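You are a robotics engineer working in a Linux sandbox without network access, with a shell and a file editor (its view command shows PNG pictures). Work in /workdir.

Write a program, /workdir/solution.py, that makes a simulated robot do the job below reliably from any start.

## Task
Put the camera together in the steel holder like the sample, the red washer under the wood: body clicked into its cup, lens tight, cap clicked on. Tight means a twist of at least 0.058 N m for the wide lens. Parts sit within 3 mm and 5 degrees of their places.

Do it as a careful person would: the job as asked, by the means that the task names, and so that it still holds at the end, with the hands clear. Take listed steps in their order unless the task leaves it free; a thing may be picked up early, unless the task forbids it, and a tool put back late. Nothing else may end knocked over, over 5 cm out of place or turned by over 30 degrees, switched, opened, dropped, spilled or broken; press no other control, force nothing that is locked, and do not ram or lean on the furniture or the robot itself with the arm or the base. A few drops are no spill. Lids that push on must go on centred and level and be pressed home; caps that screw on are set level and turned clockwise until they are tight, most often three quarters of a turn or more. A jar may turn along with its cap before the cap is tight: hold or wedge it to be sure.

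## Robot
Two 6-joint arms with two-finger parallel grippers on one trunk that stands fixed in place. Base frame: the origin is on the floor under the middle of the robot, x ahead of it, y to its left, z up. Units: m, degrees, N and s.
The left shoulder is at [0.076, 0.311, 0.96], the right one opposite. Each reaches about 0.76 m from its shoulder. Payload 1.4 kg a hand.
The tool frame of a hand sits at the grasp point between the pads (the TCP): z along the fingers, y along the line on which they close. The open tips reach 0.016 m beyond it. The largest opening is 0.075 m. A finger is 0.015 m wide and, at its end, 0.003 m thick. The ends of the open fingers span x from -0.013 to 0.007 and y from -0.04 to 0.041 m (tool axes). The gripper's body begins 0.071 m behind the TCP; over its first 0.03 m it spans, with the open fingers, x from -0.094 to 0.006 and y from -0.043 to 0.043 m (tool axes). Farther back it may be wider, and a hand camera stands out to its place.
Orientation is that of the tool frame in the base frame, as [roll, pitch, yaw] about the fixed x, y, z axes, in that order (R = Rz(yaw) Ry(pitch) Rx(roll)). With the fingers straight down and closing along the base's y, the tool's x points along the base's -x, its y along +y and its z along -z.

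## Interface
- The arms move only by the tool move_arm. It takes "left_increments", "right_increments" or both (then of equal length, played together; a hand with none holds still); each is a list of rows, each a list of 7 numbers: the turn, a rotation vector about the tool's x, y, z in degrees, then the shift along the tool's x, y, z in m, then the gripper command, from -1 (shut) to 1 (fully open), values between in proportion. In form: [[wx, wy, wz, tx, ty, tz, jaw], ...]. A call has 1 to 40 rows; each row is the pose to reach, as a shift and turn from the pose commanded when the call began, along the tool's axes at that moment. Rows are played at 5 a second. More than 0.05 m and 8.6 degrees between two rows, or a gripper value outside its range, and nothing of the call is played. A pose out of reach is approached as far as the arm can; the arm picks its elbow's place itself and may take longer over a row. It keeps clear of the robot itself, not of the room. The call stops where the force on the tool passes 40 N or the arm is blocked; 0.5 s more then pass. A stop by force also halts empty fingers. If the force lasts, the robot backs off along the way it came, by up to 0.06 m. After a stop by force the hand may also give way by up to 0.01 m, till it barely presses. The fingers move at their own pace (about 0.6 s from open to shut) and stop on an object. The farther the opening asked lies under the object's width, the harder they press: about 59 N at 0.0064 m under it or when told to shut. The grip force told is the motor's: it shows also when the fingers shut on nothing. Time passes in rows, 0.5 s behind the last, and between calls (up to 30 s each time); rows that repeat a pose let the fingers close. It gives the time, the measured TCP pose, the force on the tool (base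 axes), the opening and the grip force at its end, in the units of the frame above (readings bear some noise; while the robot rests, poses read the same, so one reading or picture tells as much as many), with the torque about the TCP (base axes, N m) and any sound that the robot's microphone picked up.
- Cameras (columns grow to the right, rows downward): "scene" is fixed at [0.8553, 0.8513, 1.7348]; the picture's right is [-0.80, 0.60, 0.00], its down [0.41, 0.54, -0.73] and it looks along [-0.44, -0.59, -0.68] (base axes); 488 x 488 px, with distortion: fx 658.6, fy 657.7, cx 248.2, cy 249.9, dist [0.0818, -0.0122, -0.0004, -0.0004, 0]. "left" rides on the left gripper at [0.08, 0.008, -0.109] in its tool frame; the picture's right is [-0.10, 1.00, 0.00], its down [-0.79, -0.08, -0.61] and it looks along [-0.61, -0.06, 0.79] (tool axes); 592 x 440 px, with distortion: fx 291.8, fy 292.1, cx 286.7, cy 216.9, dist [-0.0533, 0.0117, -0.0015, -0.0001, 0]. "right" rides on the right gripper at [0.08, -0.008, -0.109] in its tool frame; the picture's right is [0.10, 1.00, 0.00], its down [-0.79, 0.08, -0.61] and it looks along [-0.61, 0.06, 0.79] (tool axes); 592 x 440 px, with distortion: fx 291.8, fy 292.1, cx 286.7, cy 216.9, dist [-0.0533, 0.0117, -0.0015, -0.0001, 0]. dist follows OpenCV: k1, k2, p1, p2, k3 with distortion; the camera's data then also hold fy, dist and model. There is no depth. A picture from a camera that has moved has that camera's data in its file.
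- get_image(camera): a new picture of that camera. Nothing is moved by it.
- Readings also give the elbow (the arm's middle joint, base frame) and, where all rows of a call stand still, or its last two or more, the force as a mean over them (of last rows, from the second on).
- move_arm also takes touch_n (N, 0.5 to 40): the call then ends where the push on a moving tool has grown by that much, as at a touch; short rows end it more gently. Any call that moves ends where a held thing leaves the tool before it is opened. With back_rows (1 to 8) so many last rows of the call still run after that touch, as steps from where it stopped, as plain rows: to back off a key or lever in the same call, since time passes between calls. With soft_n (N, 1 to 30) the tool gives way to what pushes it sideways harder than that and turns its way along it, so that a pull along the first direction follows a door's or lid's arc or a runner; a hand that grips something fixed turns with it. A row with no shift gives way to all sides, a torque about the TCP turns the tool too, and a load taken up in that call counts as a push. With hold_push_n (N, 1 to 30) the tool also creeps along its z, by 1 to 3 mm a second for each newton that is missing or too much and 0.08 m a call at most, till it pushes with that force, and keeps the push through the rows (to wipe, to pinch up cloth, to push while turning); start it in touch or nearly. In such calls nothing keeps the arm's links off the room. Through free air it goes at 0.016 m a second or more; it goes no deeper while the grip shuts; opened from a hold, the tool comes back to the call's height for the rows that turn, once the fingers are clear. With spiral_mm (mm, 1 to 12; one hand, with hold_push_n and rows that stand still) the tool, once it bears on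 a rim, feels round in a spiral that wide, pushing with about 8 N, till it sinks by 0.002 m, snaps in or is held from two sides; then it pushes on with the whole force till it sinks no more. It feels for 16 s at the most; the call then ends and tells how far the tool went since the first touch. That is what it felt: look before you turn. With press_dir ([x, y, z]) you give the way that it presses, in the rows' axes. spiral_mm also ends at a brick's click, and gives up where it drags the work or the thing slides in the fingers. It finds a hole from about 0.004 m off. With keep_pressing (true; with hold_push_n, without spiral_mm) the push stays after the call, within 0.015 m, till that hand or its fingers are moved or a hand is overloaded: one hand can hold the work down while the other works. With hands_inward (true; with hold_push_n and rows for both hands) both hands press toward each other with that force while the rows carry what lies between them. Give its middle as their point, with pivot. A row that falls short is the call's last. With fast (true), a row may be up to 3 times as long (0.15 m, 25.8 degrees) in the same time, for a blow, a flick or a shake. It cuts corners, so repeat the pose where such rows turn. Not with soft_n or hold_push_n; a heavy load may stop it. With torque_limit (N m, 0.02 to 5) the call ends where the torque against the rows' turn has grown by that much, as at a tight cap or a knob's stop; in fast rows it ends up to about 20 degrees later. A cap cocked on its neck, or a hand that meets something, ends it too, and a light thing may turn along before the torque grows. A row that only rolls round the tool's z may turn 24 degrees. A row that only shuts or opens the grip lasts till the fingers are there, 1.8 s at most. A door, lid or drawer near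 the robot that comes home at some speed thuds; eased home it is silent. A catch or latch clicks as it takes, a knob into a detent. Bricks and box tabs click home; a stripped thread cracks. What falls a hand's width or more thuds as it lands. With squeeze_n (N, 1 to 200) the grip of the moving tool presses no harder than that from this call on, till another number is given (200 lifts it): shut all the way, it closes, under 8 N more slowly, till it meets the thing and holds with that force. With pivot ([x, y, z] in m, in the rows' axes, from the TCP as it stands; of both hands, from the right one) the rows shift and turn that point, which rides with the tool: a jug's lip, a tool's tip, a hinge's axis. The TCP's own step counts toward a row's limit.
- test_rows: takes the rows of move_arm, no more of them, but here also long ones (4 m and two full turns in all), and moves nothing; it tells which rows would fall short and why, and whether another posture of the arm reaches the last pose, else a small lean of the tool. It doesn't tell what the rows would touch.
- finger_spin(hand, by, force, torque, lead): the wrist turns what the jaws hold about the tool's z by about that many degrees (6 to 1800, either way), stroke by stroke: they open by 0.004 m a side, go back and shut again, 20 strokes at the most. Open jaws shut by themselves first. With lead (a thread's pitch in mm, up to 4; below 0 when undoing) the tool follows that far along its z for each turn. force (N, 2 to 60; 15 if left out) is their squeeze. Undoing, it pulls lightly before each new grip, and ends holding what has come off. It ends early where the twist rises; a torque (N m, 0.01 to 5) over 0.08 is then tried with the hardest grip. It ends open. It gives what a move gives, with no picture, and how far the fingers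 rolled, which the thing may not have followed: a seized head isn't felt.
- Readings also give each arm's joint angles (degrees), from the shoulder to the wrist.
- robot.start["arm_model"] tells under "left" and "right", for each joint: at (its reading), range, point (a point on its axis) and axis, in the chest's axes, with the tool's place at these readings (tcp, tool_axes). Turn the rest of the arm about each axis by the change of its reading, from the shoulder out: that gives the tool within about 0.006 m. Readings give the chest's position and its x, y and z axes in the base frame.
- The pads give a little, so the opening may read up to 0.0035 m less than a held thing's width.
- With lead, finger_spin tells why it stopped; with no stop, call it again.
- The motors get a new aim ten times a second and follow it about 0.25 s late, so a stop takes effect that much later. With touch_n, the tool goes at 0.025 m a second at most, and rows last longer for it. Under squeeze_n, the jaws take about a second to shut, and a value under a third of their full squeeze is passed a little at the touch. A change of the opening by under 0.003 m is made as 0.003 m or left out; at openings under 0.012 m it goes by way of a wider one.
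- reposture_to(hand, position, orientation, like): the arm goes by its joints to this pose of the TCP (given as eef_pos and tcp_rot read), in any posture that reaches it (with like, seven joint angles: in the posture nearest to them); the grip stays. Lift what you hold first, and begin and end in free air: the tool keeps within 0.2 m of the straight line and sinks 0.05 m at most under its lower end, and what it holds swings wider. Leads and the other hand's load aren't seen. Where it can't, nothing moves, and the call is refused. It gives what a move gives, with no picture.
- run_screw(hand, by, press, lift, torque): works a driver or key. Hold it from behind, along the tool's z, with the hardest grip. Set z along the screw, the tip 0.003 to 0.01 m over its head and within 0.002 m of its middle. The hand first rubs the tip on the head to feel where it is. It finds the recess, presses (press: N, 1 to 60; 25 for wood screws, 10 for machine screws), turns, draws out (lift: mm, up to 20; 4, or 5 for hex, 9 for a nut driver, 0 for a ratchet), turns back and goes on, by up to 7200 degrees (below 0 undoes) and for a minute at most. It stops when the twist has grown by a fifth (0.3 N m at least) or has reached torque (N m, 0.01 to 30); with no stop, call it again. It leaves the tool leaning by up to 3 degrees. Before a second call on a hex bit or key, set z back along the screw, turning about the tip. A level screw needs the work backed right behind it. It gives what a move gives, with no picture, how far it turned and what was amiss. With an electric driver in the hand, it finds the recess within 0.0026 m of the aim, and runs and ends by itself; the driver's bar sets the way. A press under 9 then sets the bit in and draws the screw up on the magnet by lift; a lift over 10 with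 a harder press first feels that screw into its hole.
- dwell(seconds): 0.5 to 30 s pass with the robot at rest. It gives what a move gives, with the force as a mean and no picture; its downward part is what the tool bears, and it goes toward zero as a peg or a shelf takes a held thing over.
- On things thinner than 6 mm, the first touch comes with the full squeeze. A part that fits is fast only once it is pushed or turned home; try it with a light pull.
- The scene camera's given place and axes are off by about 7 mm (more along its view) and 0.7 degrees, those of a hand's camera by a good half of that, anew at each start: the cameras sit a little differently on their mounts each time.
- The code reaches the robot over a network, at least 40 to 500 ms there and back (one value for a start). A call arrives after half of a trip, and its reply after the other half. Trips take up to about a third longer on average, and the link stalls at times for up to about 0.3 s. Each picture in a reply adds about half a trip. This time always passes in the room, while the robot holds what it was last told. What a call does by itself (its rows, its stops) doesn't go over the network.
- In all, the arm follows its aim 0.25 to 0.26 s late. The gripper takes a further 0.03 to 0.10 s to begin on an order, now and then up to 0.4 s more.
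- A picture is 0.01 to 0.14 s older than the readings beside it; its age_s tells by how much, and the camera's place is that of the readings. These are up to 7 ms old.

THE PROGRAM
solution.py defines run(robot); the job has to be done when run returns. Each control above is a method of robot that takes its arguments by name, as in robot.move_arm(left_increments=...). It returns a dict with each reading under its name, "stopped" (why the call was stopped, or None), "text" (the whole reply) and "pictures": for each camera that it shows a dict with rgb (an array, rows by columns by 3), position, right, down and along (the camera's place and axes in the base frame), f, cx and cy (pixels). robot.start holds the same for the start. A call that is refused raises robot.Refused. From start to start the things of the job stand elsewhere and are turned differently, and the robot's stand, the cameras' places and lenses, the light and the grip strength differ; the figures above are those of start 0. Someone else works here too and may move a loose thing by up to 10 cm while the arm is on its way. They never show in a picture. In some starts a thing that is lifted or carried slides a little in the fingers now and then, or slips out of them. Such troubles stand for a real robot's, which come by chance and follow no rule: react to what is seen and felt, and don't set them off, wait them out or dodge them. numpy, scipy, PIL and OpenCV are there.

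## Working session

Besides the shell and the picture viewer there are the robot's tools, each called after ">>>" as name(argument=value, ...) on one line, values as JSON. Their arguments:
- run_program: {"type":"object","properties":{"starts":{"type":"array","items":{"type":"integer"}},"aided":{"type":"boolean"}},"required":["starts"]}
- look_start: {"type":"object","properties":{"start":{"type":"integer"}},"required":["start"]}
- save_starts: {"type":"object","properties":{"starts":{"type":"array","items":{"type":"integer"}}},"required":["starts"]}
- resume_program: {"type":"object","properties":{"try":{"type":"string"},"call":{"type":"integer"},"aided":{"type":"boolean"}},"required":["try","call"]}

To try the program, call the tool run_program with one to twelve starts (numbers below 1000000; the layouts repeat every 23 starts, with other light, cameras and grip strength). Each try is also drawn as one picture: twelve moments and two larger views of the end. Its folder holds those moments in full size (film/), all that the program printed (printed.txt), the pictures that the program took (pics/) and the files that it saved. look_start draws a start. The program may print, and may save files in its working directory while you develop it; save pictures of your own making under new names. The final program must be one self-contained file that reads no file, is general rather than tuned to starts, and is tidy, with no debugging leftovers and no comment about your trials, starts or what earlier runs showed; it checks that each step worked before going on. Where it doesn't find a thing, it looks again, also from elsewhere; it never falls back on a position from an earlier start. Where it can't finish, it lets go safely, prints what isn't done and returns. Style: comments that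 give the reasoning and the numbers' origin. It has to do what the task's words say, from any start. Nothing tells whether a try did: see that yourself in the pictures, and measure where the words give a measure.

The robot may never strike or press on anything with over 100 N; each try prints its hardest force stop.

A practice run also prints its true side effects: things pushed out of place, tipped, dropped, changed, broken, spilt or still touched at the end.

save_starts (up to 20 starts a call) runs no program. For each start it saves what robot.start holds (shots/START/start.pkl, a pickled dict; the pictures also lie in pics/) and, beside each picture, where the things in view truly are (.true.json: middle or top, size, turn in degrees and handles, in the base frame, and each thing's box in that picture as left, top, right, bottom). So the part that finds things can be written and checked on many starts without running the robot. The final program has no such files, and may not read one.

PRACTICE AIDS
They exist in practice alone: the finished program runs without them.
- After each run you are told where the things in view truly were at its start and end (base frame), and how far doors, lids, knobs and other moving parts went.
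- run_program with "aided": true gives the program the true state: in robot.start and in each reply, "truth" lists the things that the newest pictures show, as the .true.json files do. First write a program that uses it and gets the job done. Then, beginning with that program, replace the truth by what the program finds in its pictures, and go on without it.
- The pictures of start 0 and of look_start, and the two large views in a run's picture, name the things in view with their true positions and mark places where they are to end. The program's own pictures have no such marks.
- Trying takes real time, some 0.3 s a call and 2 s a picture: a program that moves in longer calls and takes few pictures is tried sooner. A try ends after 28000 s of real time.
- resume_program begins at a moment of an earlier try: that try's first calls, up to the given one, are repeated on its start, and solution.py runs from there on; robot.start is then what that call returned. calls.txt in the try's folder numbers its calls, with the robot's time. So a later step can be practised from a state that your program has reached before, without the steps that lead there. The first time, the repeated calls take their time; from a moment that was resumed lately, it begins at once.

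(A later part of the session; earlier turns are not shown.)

```bash
cd /workdir; cat src/b_kit.py src/f_plan.py src/g_hand.py src/z_main.py
```

```text
# ---------------------------------------------------------------- the kit
# Sizes (mm) were measured by fitting these shapes to close pictures. A part's origin is the middle of its
# lower face as it sits in the finished camera; the board's and the holder's lie in the board's top face.

TABLE_HEIGHT = 0.750
BOARD_HEIGHT = 0.758

SHAPES = {
    "cup": [Solid("dark", 0.1, 35.65, r=15.4), Solid("black", 35.55, 35.75, r=10.9), Solid("black", 0, 0.2, r=6.5)],
    "body": [Solid("dark", 0, 23, r=9.9), Solid("dark", 23, 27.9, r=17.25, hy=15.4),
             Solid("dark", 27.9, 62.4, r=11), Solid("black", 62.4, 78, r=8.2)],
    "washer": [Solid("red", 0, 4, r=19, bore=11.7)],
    "wood": [Solid("wood", 0, 35, hx=25, hy=55, bore=12.2)],
    "plate": [Solid("brass", 0, 4, r=23, bore=9)],
    "lens": [Solid("dark", 0, 12.2, r=14.8), Solid("steel", 12.2, 14, r=14.6, traced=False),
             Solid("dark", 14, 14.2, r=13)],
    "cap": [Solid("blue", 0, 11.6, r=17.3)],
}
# The parts in the order of assembly, each with the height of its origin in the holder (from the sample).
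SEATS = {"cup": 12, "body": 25, "washer": 53, "wood": 57, "plate": 92, "lens": 96, "cap": 105}
# What each part is centred by.
BEARERS = {"cup": "holder", "body": "cup", "washer": "body", "wood": "body", "plate": "body", "lens": "body", "cap": "lens"}
# The two rings are kept on short posts on the board, 7 mm up.
POSTS = {"washer": (-55, 205), "plate": (40, 210)}
POST_HEIGHT = 7

CUP_RINGS = np.array([7, 15, 23])
# Points along each part's edges.
HULLS = {name: np.vstack([solid.edges(np.zeros(3), 10 * MM)[0] for solid in SHAPES[name]]) for name in SEATS}


def seat(name):
    """A part's pose in the holder. The flats of the body's flange face the two uprights."""
    return pose([0, 0, SEATS.get(name, 0) * MM], about_z(90 if name == "body" else 0))


def resting_poses(name):
    """The ways a part can lie still on a level face at the origin, each with a cost for being unsteady."""
    def all_round(height, tilt, along, cost):
        return [(pose([0, 0, height * MM], about_z(towards) @ spins(0, tilt)) @ pose([0, 0, -along * MM]), cost)
                for towards in range(0, 360, 15)]

    if name == "body":
        # It lies on a flat of its flange and on the end of its thread, 7 degrees from level.
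        return all_round(15.4, 97.4, 27.9, 0)
    if name == "wood":
        return all_round(0, 0, 0, 0) + all_round(55, 90, 17.5, 0.5) + all_round(55, -90, 17.5, 0.5)
    return [(np.eye(4), 0)] + (all_round(15.4, 90, 18, 2) if name == "cup" else [])


def sample_shape():
    """The finished camera, lying on its own base with its wood (middle 74.5 mm up the stack) on edge."""
    lying = pose(np.array([12.2, -6.5, 34.7]) * MM, turn([90 * DEG, 0, 0]) @ about_z(90)) @ pose([0, 0, -74.5 * MM])
    solids = [Solid("pale", 0, 9.4, hx=70, hy=70)]
    for name in SEATS:
        for solid in map(copy.copy, SHAPES[name]):
            solid.frame, solid.traced = lying @ seat(name) @ solid.frame, name == "wood"
            solids.append(solid)
    return solids


SHAPES["sample"] = sample_shape()
SHAPES["holder"] = ([Solid("steel", 0, 12, hx=42, hy=60), Solid("steel", 12, 24.3, hx=25, hy=25),
                     Solid("black", 24.2, 24.35, r=16)]
                    + [Solid("steel", 24.3, 52.7, hx=3.9, hy=9.9, at=(x, 0)) for x in (-20.15, 20.15)]
                    + [Solid("steel", 12, 72, r=3.55, at=(30, y)) for y in (-45, 45)])
SHAPES["board"] = [Solid("white", -8, 0, hx=125, hy=300), Solid("steel", 0, 24, r=16, bore=11.2, at=(40, 115)),
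                   Solid("steel", 0, 10.9, r=11, at=POSTS["washer"], traced=False),
                   Solid("steel", 0, 10.9, r=8.3, at=POSTS["plate"], traced=False)]
# Where the holder and the sample belong on the board; the pictures correct it.
FIXTURES = {"holder": (60, 0), "sample": (48, -190)}


# ---------------------------------------------------------------- where the hand can be

def hand_balls():
    """The hand as balls in tool axes (mm): x, y, z, radius, and the share of the opening by which y grows."""
    balls = []
    for z, thickness, far in [(15.3, 3, -4.5), (10, 3.3, -10), (2.5, 5, -16.5), (-8, 7, -25), (-19, 10, -35),
                              (-30, 14.5, -45), (-42, 19.5, -55), (-53, 26, -61), (-64, 26, -61)]:
        for x in np.linspace(5.8, far, int((6 - far) / 14) + 2):
            balls += [(x, side * y, z, 0, side / 2) for side in (-1, 1) for y in (0, thickness)]
    fingers = len(balls)
    # The gripper's body with its corners, its motor, the wrist, and the camera on its stalk.
    balls += [(x, y, -86, 16, 0) for x in (-79, -56, -33, -10) for y in (-30, -10, 10, 30)]
    balls += [(x, y, -71, 0, 0) for x in (-94, 6) for y in (-45, -15, 15, 45)]
    balls += [(-44, 0, -125, 32, 0), (-44, 0, -166, 42, 0), (20, 0, -127, 12, 0), (50, 0, -118, 12, 0)]
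    balls += [(80, y, -109, 19, 0) for y in (-8, 8)]
    balls = np.array(balls, float)
    return balls[:, :3] * MM, balls[:, 3] * MM, balls[:, 4], fingers


HAND_POINTS, HAND_RADII, HAND_SPREAD, FINGER_BALLS = hand_balls()
# Desk things that I don't model stand beyond the board's far edge and ends: the hand keeps 45 mm over the table there.
BEYOND_BOARD = [Solid("table", -8, 37, hx=150, hy=600, at=(290, 0)), Solid("table", -8, 80, hx=100, hy=600, at=(350, 0)),
                Solid("table", -8, 37, hx=300, hy=100, at=(150, 490)), Solid("table", -8, 37, hx=300, hy=100, at=(150, -490))]


def hand_points(tools, openings):
    local = HAND_POINTS + np.multiply.outer(np.broadcast_to(openings, len(tools)), np.outer(HAND_SPREAD, [0, 1, 0]))
    return local @ tools[:, :3, :3].transpose(0, 2, 1) + tools[:, None, :3, 3]


def gaps(scene, points, radii, most=20 * MM):
    """Gap from each ball (points[pose, ball]) to the nearest solid, up to most."""
    flat, radii = points.reshape(-1, 3), np.broadcast_to(radii, points.shape[:2]).ravel()
    out = np.full(len(flat), most)
    for _, solid, frame in scene:
        corners = carry(frame, solid.corners)
        near = np.flatnonzero(flat[:, 2] - radii < corners[:, 2].max() + most)
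        reach = (radii[near] + most)[:, None]
        near = near[((flat[near] > corners.min(0) - reach) & (flat[near] < corners.max(0) + reach)).all(1)]
        out[near] = np.minimum(out[near], solid.distance(carry(inverse(frame), flat[near])) - radii[near])
    return out.reshape(points.shape[:2])


def obstacles(world, without=()):
    board = world.pose("board")
    table = Solid("table", -50, -8, hx=900, hy=900)
    return world.scene(without) + [("table", solid, board @ solid.frame) for solid in BEYOND_BOARD + [table]]


def arm_boxes(world, side):
    """Rough boxes round a hand with its wrist, its camera and its forearm, for the other hand to keep clear of."""
    boxes = [Solid("dark", -230, 16, hx=52, hy=60, at=(-44, 0)), Solid("dark", -135, -85, hx=50, hy=28, at=(50, 0))]
    arm = world.arms[side]
    forearm = pose(chain(arm.base, arm.joints)[1][2], about_z(arm.joints[0]) @ about_y(arm.joints[1:3].sum()))
    return ([(side, solid, world.pose(side) @ solid.frame) for solid in boxes]
            + [(side, Solid("dark", -40, 285, hx=65, hy=40), forearm @ pose([-FOREARM[2] / 2, 0, 0]))])


def hand_gaps(scene, tools, openings, most=20 * MM):
    """The least gap round the hand at each pose. Fingertips may come close to what a part lies on."""
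    points = hand_points(tools, openings)
    floor = [entry for entry in scene if entry[1].paint in ("white", "table")]
    bonus = np.where(np.arange(len(HAND_RADII)) < FINGER_BALLS, 5 * MM, 0)
    return np.minimum(gaps([entry for entry in scene if entry[1].paint not in ("white", "table")], points, HAND_RADII, most),
                      gaps(floor, points, HAND_RADII - bonus, most)).min(1)


def way_back(tools):
    """The direction in which open fingers leave a part: up and a little back, within the pads' planes."""
    closing = tools[..., :3, 1]
    return unit(UP - closing * closing[..., 2:] - 0.4 * tools[..., :3, 2])


# ---------------------------------------------------------------- grips
# The middle of the pad's end (tool axes). Whatever the lean, the finger's lowest corner is about 7 mm under it.
PAD_END = np.array([0.5, 0, 10]) * MM
PAD_MIDDLE = np.array([-2, 0, 7]) * MM
ROUND = pose(np.zeros(3), spins(2, np.arange(0, 360, 7.5)))
HALF_TURN = pose(np.zeros(3), spins(2, [0, 180]))
SYMMETRY = {name: HALF_TURN if name in ("body", "wood") else ROUND for name in SEATS}


def list_grips(name):
    """The ways to hold a part: the tool's pose on it, the width between the pads and a cost for a poorer hold."""
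    grips = []

    def add(point, axes, width, cost, pad=PAD_END):
        grips.append((pose(np.array(point) * MM - axes @ pad, axes), width * MM, cost))

    if name == "body":
        # Round the barrel, or round the plug to get it away from a neighbour; the thread is too thin to hold it by.
        # Either way the pads keep 2.5 mm from the flange.
        pad = np.array([(x, 0, z) for z in range(-14, 17, 2) for x in np.linspace(7, z * 0.85 - 18.5, 16)]) * MM
        for height, width, cost in [(46, 22, 0), (54, 22, 0.1), (12, 19.8, 1), (8, 19.8, 1.3)]:
            for towards, lean in itertools.product(range(-180, 0, 10), [*range(55, 145, 5), *range(-140, -50, 10)]):
                points = (pad - PAD_MIDDLE + [0, width / 2 * MM, 0]) @ leaning(towards, lean).T + height * MM * UP
                if SHAPES[name][1].distance(points).min() > 2.5 * MM:
                    add((0, 0, height), leaning(towards, lean), width, cost, PAD_MIDDLE)
    elif name == "wood":
        # Across its width anywhere along it, or across its thickness well beside the hole.
        for angle in range(0, 360, 10):
            for along in (-40, -20, 0, 20, 40):
                add((0, along, 20), leaning(-90, angle), 50, (along / 50) ** 2, PAD_MIDDLE)
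            for along, flip in itertools.product((-38, 38), (-90, 90)):
                add((0, along, 17.5), spins(2, angle) @ spins(0, flip), 35, 0.5, PAD_MIDDLE)
    else:
        # Rings are best taken with the fingertips 3 mm past them, which a ring lying flat doesn't allow.
        heights = {"cup": [(27, 0), (32, 0.3), (12, 1.5)], "washer": [(4, 0), (7.3, 1)], "plate": [(4.5, 0), (7.3, 1)],
                   "lens": [(9, 0)], "cap": [(9, 0)]}[name]
        for (height, cost), lean in itertools.product(heights, range(-180, 180, 5) if name == "cup" else range(-30, 65, 5)):
            add((0, 0, height), leaning(0, lean), 2 * SHAPES[name][0].r / MM, cost)
    tools, widths, costs = map(np.array, zip(*grips))
    own = [(name, solid, solid.frame) for solid in SHAPES[name]]
    free = gaps(own, hand_points(tools, widths)[:, FINGER_BALLS:], HAND_RADII[FINGER_BALLS:]).min(1) > 12 * MM
    return SimpleNamespace(tools=tools[free], widths=widths[free], costs=costs[free])


GRIPS = {name: list_grips(name) for name in SEATS}
# How much wider than the part the fingers stand when they come and when they leave.
COMING, LEAVING = 14 * MM, 7 * MM
# The narrow places on a part's way down, as the height of its origin and the play it has there (mm): the uprights'
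# tops, the pocket's rim, the cup's mouth, the thread's end, the barrel's shoulder, the pins' tips, the lens's top.
GATES = {"cup": [(53, 0.85), (24.3, 0.6)], "body": [(53, 6), (47.5, 1), (29.7, 0.85)], "washer": [(104, 3.5), (87.5, 0.7)],
         "wood": [(104, 4), (87.5, 1.2), (74, 1.4)], "plate": [(104, 0.8)], "lens": [(104, 0.7)], "cap": [(113, 0.8)]}
TOPS = {name: gates[0][0] for name, gates in GATES.items()}
# How far above its seat a part is let go (mm). Fingers can't follow the plate down to the wood.
RELEASES = {"cup": 5, "body": 5, "washer": 9, "wood": 1, "plate": 6, "lens": 3, "cap": 4}


def some(grips, chosen):
    return SimpleNamespace(tools=grips.tools[chosen], widths=grips.widths[chosen], costs=grips.costs[chosen])


def grip_costs(world, side, name, where, grips, rise, spare, scene=None):
    """For some grips, the cost of having the hand on a part that lies at where, with the tool's pose for each.
    The arm must also reach the pose raised by rise and the pose drawn back. Without a scene only reach counts."""
    tools = where @ SYMMETRY[name][:, None] @ grips.tools
    widths = np.broadcast_to(grips.widths, tools.shape[:2])
    # The fingers point no higher than level, the hand is over the table top, and the camera is ahead of
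    # the robot's own bench, which ends at x = 0.17.
    lowest = (tools[..., 2, :3] @ HAND_POINTS[FINGER_BALLS:].T - HAND_RADII[FINGER_BALLS:]).min(-1) + tools[..., 2, 3]
    fine = (tools[..., 2, 2] < 0.15) & (lowest > TABLE_HEIGHT) & (tools[..., 0, :3] @ HAND_POINTS[-1] + tools[..., 0, 3] > 0.22)
    back = way_back(tools)
    room = leeway(world.postures(side, np.stack([shifted(tools[fine], by) for by in (0, 0.04 * back[fine], rise * UP)]))).min(0)
    cost = np.full(fine.shape, np.inf)
    cost[fine] = np.where(room > 2, (8 / np.maximum(room, 2)) ** 2, np.inf)
    fine = np.isfinite(cost)
    if scene is not None and fine.any():
        tried = [(tools[fine], widths[fine])] + [(shifted(tools[fine], far * back[fine]), widths[fine] + spare)
                                                 for far in (0, 0.012, 0.025, 0.04)]
        gap = np.min([hand_gaps(scene, *each) for each in tried], 0)
        cost[fine] += np.where(gap > 1 * MM, (4 * MM / np.maximum(gap, 1 * MM)) ** 2, np.inf)
    best, columns = cost.argmin(0), np.arange(len(grips.widths))
    return cost[best, columns], tools[best, columns]


def free_places(world, name, scene):
    """Poses on the board where a part could be put down, at least 15 mm from all else and from the board's edge."""
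    board, hull = world.pose("board"), HULLS[name]
    rests = resting_poses(name)
    spots = [(x, y, 0) for x in np.arange(-0.09, 0.1, 0.03) for y in np.arange(-0.26, 0.27, 0.04)]
    places = np.array([shifted(where, spot) for where, _ in rests for spot in spots])
    costs = np.repeat([cost for _, cost in rests], len(spots))
    points = hull @ places[:, :3, :3].transpose(0, 2, 1) + places[:, None, :3, 3]
    others = [entry for entry in scene if entry[1].paint not in ("white", "table")]
    gap = gaps(others, carry(board, points), 0, 40 * MM).min(1)
    free = (np.abs(points[..., :2]) < [0.115, 0.29]).all((1, 2)) & (gap > 15 * MM)
    return board @ places[free], costs[free] + (15 * MM / gap[free]) ** 2


def plan_move(world, name, held_by=None, width=0, into_holder=True):
    """How to take a part, unless a hand holds it already, and where to bring it: into the holder if one grip
    serves at both ends, else to a place on the board from where a second grip, of either hand, does.
    None if there is no such way."""
    scene, here = obstacles(world, [name]), world.pose(name)
    goal = shifted(world.pose("holder") @ seat(name), RELEASES[name] * MM * UP)
    rise = (TOPS[name] + 8 - SEATS[name] - RELEASES[name]) * MM
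    if held_by:
        grips = SimpleNamespace(tools=inverse(world.state[name])[None], widths=np.array([width]), costs=np.zeros(1))
        takes = {held_by: (np.zeros(1), world.pose(held_by)[None])}
    else:
        grips = GRIPS[name]
        takes = {side: grip_costs(world, side, name, here, grips, 0.025, COMING, scene) for side in SIDES}

    def move(side, chosen, costs, tools, final):
        costs = costs + takes[side][0][chosen] + grips.costs[chosen]
        k = chosen[costs.argmin()]
        return SimpleNamespace(cost=costs.min(), side=side, grip=grips.tools[k], width=grips.widths[k], final=final,
                               take=takes[side][1][k], put=tools[costs.argmin()])

    def fitting(side, among):
        # Reach and room count double in the holder, where the fine work is done. The straighter the elbow,
        # the more the hand's height scatters: by 1 mm at 60 degrees of bend, by 2 to 3 mm at 35.
        costs, tools = grip_costs(world, side, name, goal, among, rise, LEAVING, scene)
        return 2 * costs + (35 / (world.postures(side, tools)[:, 2] - STRAIGHT_ELBOW + 3)) ** 2, tools

    def cheapest(costs):
        return np.argsort(costs)[:min(40, np.isfinite(costs).sum())]

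    best = min((move(side, np.arange(len(grips.costs)), *fitting(side, grips), True) for side in takes), key=lambda m: m.cost)
    best.cost = best.cost if into_holder else np.inf
    # Putting down and taking up again is a risk of its own.
    detour = 15 if held_by else 6
    if best.cost < detour + 2.5:
        return best
    first, second = {side: cheapest(takes[side][0] + grips.costs) for side in takes}, {}
    for side in SIDES:
        costs = fitting(side, GRIPS[name])[0] + GRIPS[name].costs
        second[side] = some(GRIPS[name], cheapest(costs)), costs[cheapest(costs)]

    def by_way_of(place, cost, among):
        onward = [(grip_costs(world, side, name, place, later, 0.025, COMING, among)[0] + costs).min()
                  for side, (later, costs) in second.items() if len(costs)]
        # A part in the hand has to be put down somewhere, even if no way on is known from there.
        cost += detour + min(onward + [100 if held_by else np.inf]) + 3 * np.linalg.norm(place[:2, 3] - here[:2, 3])
        moves = []
        for side, chosen in first.items():
            if len(chosen) and np.isfinite(cost):
                costs, tools = grip_costs(world, side, name, place, some(grips, chosen), 0.025, LEAVING, among)
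                moves.append(move(side, chosen, cost + costs, tools, False))
        return min(moves, key=lambda m: m.cost, default=SimpleNamespace(cost=np.inf))

    places, costs = free_places(world, name, scene)
    bounds = np.array([by_way_of(place, cost, None).cost for place, cost in zip(places, costs)])
    for tried, i in enumerate(np.argsort(bounds)[:300]):
        if bounds[i] >= best.cost or (tried > 40 and not best.final):
            break
        best = min(best, by_way_of(places[i], costs[i], scene), key=lambda m: m.cost)
    return best if np.isfinite(best.cost) else None


def view_pose(world, side, target, distance, slope, aside=0, others=()):
    """A reachable, free pose from which the camera sees target beside the fingers, about slope degrees from
    straight above and aside degrees round from the arm's own direction. None if there is none."""
    mount = world.state[side + " camera"]
    ray = mount[:3, :3] @ unit([0, -0.33, 1])
    towards, lean, stretch = (a.ravel() for a in np.meshgrid(np.arange(-70, 71, 10), np.arange(-10, 61, 5), [1, 1.15, 1.3, 1.5]))
    axes = leaning(heading(target - world.arms[side].base) + towards, lean)
    tools = pose(target - axes @ mount[:3, 3] - (axes @ ray) * (stretch * distance)[:, None], axes)
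    room, gap = leeway(world.postures(side, tools)), hand_gaps(obstacles(world), tools, OPEN, 30 * MM)
    gap = np.minimum(gap, hand_gaps(others, tools, OPEN, 50 * MM) - 20 * MM)
    cost = (((lean + 19 - slope) / 15) ** 2 + ((towards - aside) / 25) ** 2 + 6 * (stretch - 1)
            + (8 / np.maximum(room, 1)) ** 2 + (15 * MM / np.maximum(gap, 1 * MM)) ** 2)
    cost[(room < 3) | (gap < 12 * MM) | ((tools @ mount)[:, 0, 3] < 0.2)] = np.inf
    return tools[cost.argmin()] if np.isfinite(cost.min()) else None


def plan_strokes(world, name):
    """The holder is too far away for a hand to point straight down on it, so the lens is turned by swinging the
    leaning hand round it. Gives the side and the tool's poses in the holder for the widest clockwise swing."""
    holder, scene = world.pose("holder"), obstacles(world, [name, "lens", "plate"])
    best = SimpleNamespace(worth=-np.inf)
    for side, lean in itertools.product(SIDES, range(20, 75, 5)):
        axes = leaning(np.arange(120, -121, -5), lean)
        tools = pose(carry(seat("lens"), [0, 0, 9 * MM]) - axes @ PAD_END, axes)
        fine = leeway(world.postures(side, holder @ tools)) > 5
        if fine.any():
            fine[fine] = hand_gaps(scene, holder @ tools[fine], 0.04) > 4 * MM
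            run = max(np.split(np.arange(len(fine)), np.flatnonzero(~fine)), key=len)[1:]
            # Beyond 90 degrees a wider swing only brings the wrist nearer to its limits.
            run = run[max(len(run) - 19, 0) // 2:][:19]
            worth = len(run) - 0.1 * lean
            if worth > best.worth:
                best = SimpleNamespace(worth=worth, side=side, tools=tools[run])
    return best


# ---------------------------------------------------------------- moving a hand among the things

class Hand:
    """An arm that moves by true poses, looks with its camera and knows what it holds."""

    # Metres a row (five rows a second): through free air, near things, and where parts meet.
    BRISK, SLOW, CREEP = 30 * MM, 10 * MM, 3 * MM
    # Scatter of a small correction, by joint (degrees).
    SCATTER = np.array([0.1, 0.12, 0.12, 0.15, 0.18, 0.12])

    def __init__(self, world, side):
        self.world, self.side, self.arm = world, side, world.arms[side]
        self.rest = np.array([35.0 * SIDES[side], 5, 98, 77, 0, 0])
        self.held, self.held_width, self.parked = None, 0, False

    def pose(self):
        return self.world.pose(self.side)

    def move(self, way, pace, free=True, **options):
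        """Follows postures. When the base joint reverses, its motor has to cross the play first."""
        way = np.array(way, float).reshape(-1, 6)
        swing = way[-1, 0] - self.arm.joints[0]
        if abs(swing) > 0.04:
            way[:, 0] += self.world.state[self.side][13] * (np.sign(swing) * self.arm.PLAY - self.arm.lag)
        self.parked = False
        stopped = self.arm.follow(way, pace, **options)
        if stopped:
            raise Lost(stopped)
        if free:
            self.arm.learn_band()

    def line(self, goal, pace, **options):
        start = self.pose()
        twist = twist_between(start, goal)
        tools = np.array([twisted(start, share * twist) for share in np.linspace(0, 1, 9)[1:]])
        self.move(self.world.postures(self.side, tools), pace, **options)

    def shift(self, by, pace, **options):
        self.line(shifted(self.pose(), by), pace, **options)

    def travel(self, goal):
        """Goes to a posture on the lowest arc that keeps 15 mm from everything, less only near its two ends.
        Lifting by the shoulder alone is always in reach, and a part that slips out doesn't fall far."""
        start, share = self.arm.joints, np.linspace(0, 1, 50)
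        other = next(side for side in SIDES if side != self.side)
        scene, best = obstacles(self.world, [self.held]) + arm_boxes(self.world, other), None
        for lift in (0, 2, 4, 6, 9, 12, 16, 21, 27):
            across = np.clip((share - 0.1) / 0.8, 0, 1) if lift else share
            way = start + np.outer(across, goal - start)
            way[:, 1] -= lift * np.sin(np.clip(np.minimum(share, 1 - share) / 0.25, 0, 1) * np.pi / 2)
            tools = np.array([self.world.tool(self.side, joints) for joints in way])
            gap = hand_gaps(scene, tools, self.arm.width)
            if self.held:
                hull = carry(self.world.state[self.held], HULLS[self.held])
                gap = np.minimum(gap, gaps(scene, hull @ tools[:, :3, :3].transpose(0, 2, 1) + tools[:, None, :3, 3], 0).min(1))
            from_ends = [gap[end] + 0.25 * np.linalg.norm(tools[:, :3, 3] - tools[end, :3, 3], axis=1) for end in (0, -1)]
            lack = (np.minimum(np.minimum(*from_ends), 15 * MM) - gap).max()
            if best is None or lack < best[0]:
                best = lack, way
            if lack < 1 * MM:
                break
        self.move(best[1][1:], self.BRISK)

    def go(self, tool):
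        self.travel(self.world.postures(self.side, tool))

    def park(self):
        if not self.parked:
            self.travel(self.rest)
            self.parked = True

    def arc(self, point):
        """How a point that rides with the tool moves for one degree of the shoulder."""
        return about_point(joint_rates(self.arm.base, self.arm.joints), point - self.arm.read[:3, 3])[:3, 1]

    def dip(self, point, depth):
        """Lowers a point by the shoulder alone: one joint's scatter lies along its arc and so can't spoil the aim."""
        self.move(self.arm.joints - np.eye(6)[1] * depth / self.arc(point)[2], self.CREEP, free=False)

    def settle(self, goal, point, tolerance, tries=6, along=UP):
        """Corrects the pose until a point that rides with the tool is within tolerance of where goal puts it.
        The distance along the way it is to go next, and angles (1 degree as 0.25 mm), count less, and not at all
        within the arm's own scatter. Every joint that stirs adds scatter, so few are used."""
        weights = np.diag(np.r_[1, 1, 0.25, np.full(3, 0.25 * MM / DEG)])
        weights[:2, 2] = -along[:2] / along[2]
        allowed = 0.25 * MM * np.array([0, 0, 1.3, 0.7, 0.7, 0.7])
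        for _ in range(tries):
            lever = point - goal[:3, 3]
            error = weights @ about_point(twist_between(self.pose(), goal)[:, None], lever)[:, 0]
            if np.linalg.norm(np.maximum(np.abs(error) - allowed, 0)) < tolerance:
                return
            rates = weights @ about_point(joint_rates(self.arm.base, self.arm.joints), lever)
            scatter = (self.SCATTER * np.linalg.norm(rates, axis=0)) ** 2
            choices = []
            for used in list(itertools.product((0, 1), repeat=6))[1:]:
                step = np.linalg.solve((rates * used).T @ (rates * used) + (0.1 * MM) ** 2 * np.eye(6), (rates * used).T @ error)
                choices.append((np.sum((error - rates @ step) ** 2) + 0.3 * scatter @ used, step))
            self.move(self.arm.joints + min(choices, key=lambda c: c[0])[1], self.CREEP)

    def fingers(self, opening, **options):
        self.arm.set_fingers(min(opening, OPEN), **options)

    def holds(self):
        """Whether the fingers still press on the part they took."""
        return self.held is not None and abs(self.arm.width - self.held_width) < 4 * MM and self.arm.squeeze > 2

    def draw_back(self):
        self.shift(0.04 * way_back(self.pose()), self.SLOW, free=False)
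        self.resync()

    def resync(self):
        if self.arm.adrift:
            self.arm.jump(self.arm.joints + self.arm.band.mean(0))

    def look(self):
        """A picture, with the camera's pose corrected by the things whose places are well known."""
        world = self.world
        picture = world.picture(self.side)
        if not self.held and self.arm.width > 0.036:
            world.fit(picture, [self.side], 0.45)
        world.fit(picture, ["board", *FIXTURES, *world.built()])
        world.hide_grippers(picture)
        return picture


def run(robot):
    job = Job(robot)
    try:
        job.survey()
        for name in SEATS:
            job.install(name)
    except (Stuck, Lost) as trouble:
        print(f"Giving up: {trouble}. Not done:", ", ".join(name for name in SEATS if name not in job.done))
    job.withdraw()
```

```bash
cd /workdir; cat src/c_arm.py src/d_world.py
```

```text
# ---------------------------------------------------------------- the arms
# Joints here are: base turn, shoulder, elbow, wrist pitch, wrist swing, roll (degrees). Link sizes and ranges
# are those of robot.start["arm_model"]. The elbow's lower limit is raised to where the arm is straight.

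SIDES = {"left": 1, "right": -1}
UPPER_ARM, FOREARM, WRIST_LINK = 0.264, np.array([0.245, 0, 0.06]), 0.074
TCP_FROM_WRIST = np.array([0.044, 0, 0.1663])
STRAIGHT_ELBOW = np.arctan2(FOREARM[2], FOREARM[0]) / DEG
JOINT_RANGE = np.array([(-110, 110), (-88, 118), (STRAIGHT_ELBOW, 175), (-88, 88), (-88, 88), (-118, 118)])
DOWN = np.diag([-1.0, 1, -1])
OPEN = 0.075


def spins(axis, degrees):
    """Rotation matrices about one coordinate axis, for any array of angles."""
    angle = np.asarray(degrees, float) * DEG
    out = np.zeros(angle.shape + (3, 3))
    i, j = (axis + 1) % 3, (axis + 2) % 3
    out[..., axis, axis] = 1
    out[..., i, i] = out[..., j, j] = np.cos(angle)
    out[..., j, i], out[..., i, j] = np.sin(angle), -np.sin(angle)
    return out


def leaning(towards, lean):
    """Tool axes with the fingers lifted by lean from straight down towards a heading, closing level."""
    return spins(2, towards) @ spins(1, -np.asarray(lean)) @ DOWN


def chain(base, joints):
    """The tool's pose, and a point and the direction of each joint's axis, for any array of postures."""
    q1, q2, q3, q4, q5, q6 = np.moveaxis(np.asarray(joints, float), -1, 0)
    plane = spins(2, q1)
    shoulder = base + 0.02 * plane[..., 0]
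    elbow = shoulder + UPPER_ARM * (plane @ spins(1, q2))[..., 2]
    wrist = elbow + plane @ spins(1, q2 + q3 - 90) @ FOREARM
    pitched = plane @ spins(1, q2 + q3 + q4 - 180)
    cross = wrist - WRIST_LINK * pitched[..., 2]
    axes = pitched @ spins(0, q5) @ spins(2, q6) @ DOWN
    points = np.stack([shoulder - 0.02 * plane[..., 0], shoulder, elbow, wrist, cross, cross], -2)
    lines = np.stack([plane[..., 2]] + 3 * [plane[..., 1]] + [pitched[..., 0], -axes[..., 2]], -2)
    return pose(cross + axes @ TCP_FROM_WRIST, axes), points, lines


def joint_rates(base, joints):
    """The tool's twist (6 rows) for one degree of each joint (6 columns)."""
    tool, points, lines = chain(base, joints)
    return np.vstack([np.cross(lines, tool[:3, 3] - points).T, lines.T]) * DEG


def solve_joints(base, tools):
    """The elbow-up posture for any array of tool poses; a pose out of reach gives a straight elbow."""
    cross = tools[..., :3, 3] - tools[..., :3, :3] @ TCP_FROM_WRIST - base
    q1 = np.arctan2(cross[..., 1], cross[..., 0]) / DEG
    wrist = spins(2, -q1) @ tools[..., :3, :3] @ DOWN
    pitch = np.arctan2(wrist[..., 0, 2], wrist[..., 2, 2])
    out = np.hypot(cross[..., 0], cross[..., 1]) - 0.02 + WRIST_LINK * np.sin(pitch)
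    up = cross[..., 2] + WRIST_LINK * np.cos(pitch)
    fore = np.linalg.norm(FOREARM)
    bend = np.arccos(np.clip((out ** 2 + up ** 2 - UPPER_ARM ** 2 - fore ** 2) / (2 * UPPER_ARM * fore), -1, 1))
    q2 = (np.arctan2(out, up) - np.arctan2(fore * np.sin(bend), UPPER_ARM + fore * np.cos(bend))) / DEG
    q3 = bend / DEG + STRAIGHT_ELBOW
    return np.stack([q1, q2, q3, pitch / DEG + 180 - q2 - q3, -np.arcsin(np.clip(wrist[..., 1, 2], -1, 1)) / DEG,
                     np.arctan2(wrist[..., 1, 0], wrist[..., 1, 1]) / DEG], -1)


def leeway(joints):
    """Degrees to the nearest joint limit. Near straight, the elbow's degrees buy little reach and count less."""
    room = np.minimum(joints - JOINT_RANGE[:, 0], JOINT_RANGE[:, 1] - joints)
    room[..., 2] = 0.7 * (room[..., 2] - 14)
    return room.min(-1)


def strides(tools):
    """Shift (m) and turn (degrees) from each pose of a row of poses to the next."""
    turns = Rotation.from_matrix(tools[1:, :3, :3] @ tools[:-1, :3, :3].transpose(0, 2, 1)).magnitude() / DEG
    return np.linalg.norm(np.diff(tools[:, :3, 3], axis=0), axis=1), turns


class Lost(Exception):
    """A step didn't work out; the hand has to get clear and begin it anew."""


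class Arm:
    """Drives one arm in joint space. Friction keeps each joint at rest within a band round its command, so the
    command leads by the band's edge in the direction of travel; the edges are learnt from every move."""

    # Command less reading (degrees) at which a joint just moves down (first row) or up (second row).
    BAND = np.array([(-0.3, -1.2, -0.5, -0.45, -0.37, -0.4), (0.3, 0.8, 0.42, 0.35, 0.37, 0.4)])
    # N m per degree, from pressing on the table: 80 N m/rad at the three large joints, 14 at the wrist.
    STIFFNESS = np.array([80, 80, 80, 14, 14, 14]) * DEG
    # The base joint's gear has this much play (degrees) to either side, which its reading doesn't show.
    PLAY = 0.165

    def __init__(self, robot, side):
        self.robot, self.side = robot, side
        self.base = np.array(robot.start["chest position"]) + [0.06, 0.3 * SIDES[side], 0]
        self.band, self.lag, self.joints = self.BAND.copy(), 0.0, None
        self.opening, self.load, self.sounds = OPEN, 0.0, ""
        self.take(robot.start)
        self.command, self.adrift = self.read, True

    def take(self, reply):
        side = self.side
        self.read = pose(reply[side + "_eef_pos"],
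                         Rotation.from_euler("xyz", reply[side + "_tcp_rot"], degrees=True).as_matrix())
        # Angles are rounded to 0.1 degree and the TCP to 0.1 mm; together they fix the joints to about 0.02 degree.
        turn_, shoulder, _, elbow, pitch, swing, roll = reply[side + "_joint angles"]
        rough = np.array([-SIDES[side] * turn_, shoulder, elbow, pitch, SIDES[side] * (swing - 90), SIDES[side] * roll])
        weights = np.r_[np.full(3, 0.7 / MM), np.full(3, 0.7 / DEG)]
        rates = weights[:, None] * joint_rates(self.base, rough)
        error = weights * twist_between(chain(self.base, rough)[0], self.read)
        before, self.joints = self.joints, rough + np.linalg.solve(rates.T @ rates + np.eye(6), rates.T @ error)
        if before is not None:
            self.lag = np.clip(self.lag + self.joints[0] - before[0], -self.PLAY, self.PLAY)
        self.width, self.squeeze = reply[side + "_width"], reply[side + "_gripper_force"]
        self.sounds += " ".join(line for line in reply["text"].split("\n") if line.startswith("heard"))

    def send(self, poses, **options):
        """One call through the commanded poses. Gives the reason if it was stopped or fell short."""
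        steps = inverse(self.command) @ poses
        jaw = np.full(len(steps), np.clip(2 * self.opening / OPEN - 1, -1, 1))
        rows = np.c_[turn_of(steps[:, :3, :3]) / DEG, steps[:, :3, 3], jaw].round(7)
        try:
            reply = self.robot.move_arm(**{self.side + "_increments": rows.tolist()}, **options)
        except self.robot.Refused as refusal:
            return f"refused: {refusal}"
        self.take(reply)
        stopped = reply["stopped"] or ("out of reach" if "out of reach" in reply["text"] else None)
        # After a stop the command is about the measured pose, but only a jump makes it exactly known again.
        self.command, self.adrift = (self.read, True) if stopped else (poses[-1], self.adrift)
        return stopped

    def play(self, postures, **options):
        """Where leads reverse, a step may be too long for one row (0.05 m, 8.6 degrees) and is divided."""
        postures = np.vstack([solve_joints(self.base, self.command), postures])
        shifts, turns = strides(chain(self.base, postures)[0])
        pieces = np.maximum(shifts / 0.047, turns / 8.2).astype(int) + 1
        rows = np.vstack([np.linspace(a, b, n + 1)[1:] for a, b, n in zip(postures, postures[1:], pieces)])
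        return self.send(chain(self.base, rows[:40])[0], **options) or (self.play(rows[40:], **options) if len(rows) > 40 else None)

    def jump(self, joints):
        """Goes to a posture by the robot's own means, which also fixes the command in absolute terms. Where
        the robot declines that, the command merely stays a little uncertain."""
        goal = chain(self.base, joints)[0]
        angles = Rotation.from_matrix(goal[:3, :3]).as_euler("xyz", degrees=True)
        try:
            reply = self.robot.reposture_to(hand=self.side, position=goal[:3, 3].tolist(), orientation=angles.tolist())
        except self.robot.Refused:
            return
        self.take(reply)
        self.command, self.adrift = (self.read, True) if reply["stopped"] else (goal, False)

    def follow(self, way, pace, **options):
        """Moves through a list of postures, easing in and out, at most pace m a row (1 degree counts as 5 mm)."""
        way = np.vstack([self.joints, way])
        shifts, turns = strides(chain(self.base, way)[0])
        run = np.r_[0, np.cumsum(np.maximum(shifts, 5 * MM * turns) + 1e-7)]
        # A cosine profile peaks at 1.57 times its mean. Of a call's 40 rows, 30 are left for the way itself.
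        count = int(np.ceil(1.57 * run[-1] / pace)) + 2
        marks = np.linspace(0, run[-1], count // 30 + 2)
        for start, end in zip(marks, marks[1:]):
            share = (1 - np.cos(np.linspace(0, np.pi, count // (len(marks) - 1) + 2)[1:])) / 2
            part = np.stack([np.interp(start + (end - start) * share, run, column) for column in way.T], 1)
            stopped = self.lead_through(part, **options)
            if stopped:
                return stopped
        return None

    def lead_through(self, way, **options):
        steps = np.diff(np.vstack([self.joints, way]), axis=0)
        moving = np.abs(steps).sum(0) > 0.04
        # The first row takes up the slack, so that all joints set off together. Idle joints rest mid-band,
        # and so do all once they have arrived: there they neither creep nor lean on anything.
        steps, way = steps[[0, *range(len(way)), -1, -1, -1]], np.vstack([self.joints, way, way[[-1, -1, -1]]])
        leads = np.where(moving, np.where(steps > 0, self.band[1], self.band[0]), self.band.mean(0))
        leads[-1] = self.band.mean(0)
        stopped = self.play(way + leads + self.bend(self.load * UP), **options)
        self.missed = moving, (steps[-1] > 0).astype(int), way[-1] - self.joints
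        return stopped

    def bend(self, force):
        """The lead at which the tool exerts a force (base axes)."""
        return joint_rates(self.base, self.joints)[:3].T @ force / DEG / self.STIFFNESS

    def press(self, force):
        """Presses straight down, briefly: the soft joints need a lead of 8 mm a newton, and a lead of over 0.1 m
        that lasts is taken for a blocked arm."""
        rest = self.joints + self.band.mean(0)
        return self.play([rest + self.bend(-share * force * UP) for share in np.array([1, 2, 3, 3, 2, 1, 0, 0]) / 3])

    def learn_band(self):
        """After a move through free air, what a joint has missed its goal by is partly chance and partly an
        error in the band's edge. A change of load shifts both edges alike, so the other edge follows a little.
        The elbow and the wrist's pitch scatter most, and so are slowest to be believed."""
        moving, upward, missed = self.missed
        for j in np.flatnonzero(moving):
            error = np.clip(missed[j], -0.4, 0.4) * (0.1 if j in (2, 3) else 0.25)
            self.band[upward[j], j] += error
            self.band[1 - upward[j], j] += error / 3
        self.band += 0.02 * (self.BAND - self.band)

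    def set_fingers(self, opening, **options):
        """Opens or shuts, and waits until the fingers are there or press on something."""
        self.opening = opening
        for _ in range(3):
            self.send(np.array([self.command] * 2), **options)
            if abs(self.width - opening) < 2 * MM or (self.squeeze > 2 and opening < self.width):
                break


# ---------------------------------------------------------------- where everything is

def spread_of(shift, turn_degrees):
    """Covariance of a twist from its standard deviations in mm and degrees (one for all axes, or three)."""
    return np.diag(np.r_[np.ones(3) * shift * MM, np.ones(3) * turn_degrees * DEG] ** 2)


def about_point(rates, offset):
    """The same twists, taken about a point at offset from their origin."""
    return np.vstack([rates[:3] - cross_matrix(offset) @ rates[3:], rates[3:]])


class World:
    """One Kalman filter over the arms' errors, the cameras' mounts and the poses of all things. Each camera or
    thing hangs on a parent (None for the room), so that a part follows the hand or the holder that bears it."""

    # An arm's errors: six joint offsets and six passing joint errors (degrees), the wrist's droop when the hand
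    # is level (degrees), a factor on the base joint's play, and a shift of the whole arm (m).
    ARM_MEAN = np.r_[0, -0.6, 0.3, 1.2, 0, 0, np.zeros(6), 0.8, 1, 0, 0, -2 * MM]
    PASSING = np.array([0.08, 0.1, 0.12, 0.2, 0.2, 0.2])
    ARM_SPREAD = np.r_[0.5, 0.8, 1.0, 2.7, 1.8, 2.0, PASSING, 0.3, 0.4, np.full(3, 4 * MM)]
    # What one picture can't be trusted below, however many edge points agree: the shapes aren't exact.
    FLOOR = spread_of(0.15, 0.15)

    def __init__(self, robot, arms):
        self.robot, self.arms = robot, arms
        self.slot, size = {}, 0
        for name in [*arms, "scene", *(side + " camera" for side in arms), *SHAPES]:
            length = len(self.ARM_MEAN) if name in arms else 6
            self.slot[name], size = slice(size, size + length), size + length
        self.cov = np.zeros((size, size))
        self.state, self.parent, self.known_joints, self.whites = {}, {}, {}, {}
        for side, arm in arms.items():
            # The joint offsets leave the TCP about true in the rest posture, which ties the shift to them.
            tie = np.eye(len(self.ARM_MEAN))
            tie[-3:, :6] = -joint_rates(arm.base, [0, 5, 95, 80, 0, 0])[:3]
            self.state[side] = tie @ self.ARM_MEAN
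            self.cov[self.slot[side], self.slot[side]] = tie * self.ARM_SPREAD ** 2 @ tie.T
            self.known_joints[side] = arm.joints
            mount = inverse(arm.read) @ Picture(robot.start["pictures"][side]).read
            self.put(side + " camera", side, mount, spread_of(4.5, 0.3), local=True)
        self.put("scene", None, Picture(robot.start["pictures"]["scene"]).read, spread_of(8, 0.7))

    def put(self, name, parent, where, spread, local=False):
        """Starts a thing afresh at a pose; spread is its covariance on the parent, in the parent's axes."""
        self.state[name] = where if local else inverse(self.pose(parent)) @ where
        self.parent[name] = parent
        self.cov[self.slot[name]] = self.cov[:, self.slot[name]] = 0
        self.doubt(name, spread)

    def doubt(self, name, spread):
        self.cov[self.slot[name], self.slot[name]] += spread

    def forget(self, name):
        self.state.pop(name, None)

    def things(self):
        return [name for name in SHAPES if name in self.state]

    def built(self):
        """The parts that sit in the holder."""
        return [name for name in SEATS if name in self.state and self.parent[name] == BEARERS[name]]

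    def scene(self, without=()):
        poses = {name: self.pose(name) for name in self.things() if name not in without}
        return [(name, solid, where @ solid.frame) for name, where in poses.items() for solid in SHAPES[name]]

    def joint_errors(self, side, joints):
        """The matrix that turns an arm's errors into true less read joint angles."""
        mix = np.hstack([np.eye(6), np.eye(6), np.zeros((6, 5))])
        mix[3, 12] = -np.sin((joints[1:4].sum() - 180) * DEG) * np.cos(joints[4] * DEG)
        mix[0, 13] = -self.arms[side].lag
        return mix

    def tool(self, side, joints):
        """Where the tool truly is at these joint readings."""
        errors = self.state[side]
        return chain(self.arms[side].base + errors[-3:], joints + self.joint_errors(side, joints) @ errors)[0]

    def postures(self, side, tools):
        """The joint readings at which the tool truly has these poses."""
        errors = self.state[side]
        true = solve_joints(self.arms[side].base + errors[-3:], tools)
        joints = true - errors[:6] - errors[6:12]
        joints[..., 3] += errors[12] * np.sin((joints[..., 1:4].sum(-1) - 180) * DEG) * np.cos(joints[..., 4] * DEG)
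        joints[..., 0] += errors[13] * self.arms[side].lag
        return joints

    def pose(self, name):
        if name is None:
            return np.eye(4)
        if name in self.arms:
            return self.tool(name, self.arms[name].joints)
        return self.pose(self.parent[name]) @ self.state[name]

    def rates(self, name):
        """The twist of a thing in the room for each of the filter's errors."""
        out = np.zeros((6, len(self.cov)))
        if name in self.arms:
            arm = self.arms[name]
            mix = self.joint_errors(name, arm.joints)
            out[:, self.slot[name]] = joint_rates(arm.base, arm.joints + mix @ self.state[name]) @ mix
            out[:3, self.slot[name]][:, -3:] = np.eye(3)
        elif name is not None:
            axes = self.pose(self.parent[name])[:3, :3]
            out = about_point(self.rates(self.parent[name]), axes @ self.state[name][:3, 3])
            out[:, self.slot[name]] += np.kron(np.eye(2), axes)
        return out

    def relative_rates(self, name, other):
        return self.rates(name) - about_point(self.rates(other), self.pose(name)[:3, 3] - self.pose(other)[:3, 3])

    def corrected(self, state, errors):
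        return {name: value + errors[self.slot[name]] if name in self.arms else twisted(value, errors[self.slot[name]])
                for name, value in state.items()}

    def confine(self, name, other, point, axis, play):
        """Takes it as measured that a point of a thing lies within play of the other's middle, along one of its axes."""
        here, frame = self.pose(name), self.pose(other)
        lever = here[:3, :3] @ point
        row = frame[:3, axis] @ about_point(self.relative_rates(name, other), lever)[:3]
        gain = self.cov @ row / (row @ self.cov @ row + play ** 2 / 3)
        self.state = self.corrected(self.state, -gain * (frame[:3, axis] @ (here[:3, 3] + lever - frame[:3, 3])))
        self.cov = self.cov - np.outer(gain, row @ self.cov)

    def catch_up(self, side):
        """The passing joint errors fade into new ones as the joints move, within some ten degrees."""
        moved = np.abs(self.arms[side].joints - self.known_joints[side])
        self.known_joints[side] = self.arms[side].joints
        kept = np.exp(-(moved + 0.3 * moved.max()) / 10)
        rows = np.arange(len(self.cov))[self.slot[side]][6:12]
        self.state[side] = self.state[side] * np.r_[np.ones(6), kept, np.ones(5)]
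        self.cov[rows] *= kept[:, None]
        self.cov[:, rows] *= kept
        self.cov[rows, rows] += (1 - kept ** 2) * self.PASSING ** 2

    def picture(self, camera, data=None):
        """A new picture of "scene", "left" or "right"; it may be fitted as long as that arm hasn't moved."""
        picture = Picture(data or self.robot.get_image(camera=camera)["pictures"][camera])
        picture.camera = camera + " camera" if camera in self.arms else camera
        if camera in self.arms:
            for side in self.arms:
                self.catch_up(side)
            self.hide_grippers(picture)
        return picture

    def hide_grippers(self, picture):
        back = inverse(self.pose(picture.camera))
        picture.hidden = np.maximum(*(gripper_mask(picture, back @ self.pose(side), arm.width, side == self.parent[picture.camera])
                                      for side, arm in self.arms.items()))

    def outline(self, picture, names):
        camera = self.pose(picture.camera)
        if names[0] in self.arms:
            return FingerOutline(picture, camera, names[0], self.pose(names[0]), self.arms[names[0]].width)
        # Little shows of a part in the other hand, so its edges are sampled more closely.
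        across = self.parent[names[0]] in self.arms and self.parent[names[0]] != self.parent[picture.camera]
        return Outline(picture, camera, self.scene(), names, 2.0 if across else 3.5)

    def twist_rates(self, picture, outline, names):
        """Pixel shifts of the outline for the twists of the things against the camera: [point, axis, twist]."""
        rates = pixel_rates(picture, self.pose(picture.camera), outline.points)
        out = np.zeros((len(rates), 2, 6 * len(names)))
        for i, name in enumerate(names):
            own = outline.owner == name
            lever = outline.points[own] - self.pose(name)[:3, 3]
            out[own, :, 6 * i:6 * i + 6] = np.concatenate([rates[own], np.cross(lever[:, None], rates[own])], 2)
        return out

    def trial(self, picture, names, tries=3):
        """The best fit of some things' outlines to a picture, not yet adopted; None if they are out of sight."""
        outline = self.outline(picture, names)
        if len(outline.points) < 9:
            return None
        link = np.vstack([self.relative_rates(name, picture.camera) for name in names])
        spread = link @ self.cov @ link.T + np.kron(np.eye(len(names)), self.FLOOR)
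        starts, stride = likely_twists(picture, outline, self.twist_rates(picture, outline, names), spread, tries)
        if names[0] in SEATS:
            # A part's distance shows only in its apparent size, which errs alike in picture after picture.
            ray = self.pose(names[0])[:3, 3] - self.pose(picture.camera)[:3, 3]
            spread[:3, :3] += np.outer(ray, ray) * (1.5 * MM / np.ptp(HULLS[names[0]], axis=0).max()) ** 2
        prior = np.linalg.inv(spread)
        gain = self.cov @ link.T @ prior
        kept, best = self.state, None
        for twist in starts:
            for sigma in [s for s in (6.0, 4.0, 2.5) if s < 1.3 * stride] + [1.5, 0.9, 0.7]:
                drawn = link @ gain @ twist
                self.state = self.corrected(kept, gain @ twist)
                outline = self.outline(picture, names)
                if len(outline.points) < 9:
                    break
                rates = np.einsum("ni,nim->nm", outline.normals, self.twist_rates(picture, outline, names))
                offsets, weights = outline.search(picture, int(2.5 * sigma + 1))
                for _ in range(3):
                    target, trust = matched(offsets, weights, rates @ (twist - drawn), sigma)
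                    # Neighbouring points err alike, so each counts with twice its own scatter.
                    weighted = rates.T * trust / (2 * sigma) ** 2
                    twist = np.linalg.solve(prior + weighted @ rates, weighted @ (target + rates @ drawn))
            else:
                score = trust.sum() / (len(trust) + 10) - 0.002 * twist @ prior @ twist
                if best is None or score > best.score:
                    learnt = spread - np.linalg.inv(prior + weighted @ rates)
                    best = SimpleNamespace(
                        score=score, state=self.corrected(kept, gain @ twist), cov=self.cov - gain @ learnt @ gain.T,
                        points={name: (outline.owner == name).sum() for name in names}, outline=outline, trust=trust,
                        support={name: trust[outline.owner == name].sum() / ((outline.owner == name).sum() + 3)
                                 for name in names})
        self.state = kept
        return best

    def adopt(self, fit):
        self.state, self.cov = fit.state, (fit.cov + fit.cov.T) / 2

    def fit(self, picture, names, least=0.3):
        """Fits things to a picture and adopts the result if enough of their outline lies on edges."""
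        fit = self.trial(picture, names)
        if fit is None or fit.score < least:
            return None
        self.adopt(fit)
        return fit
```

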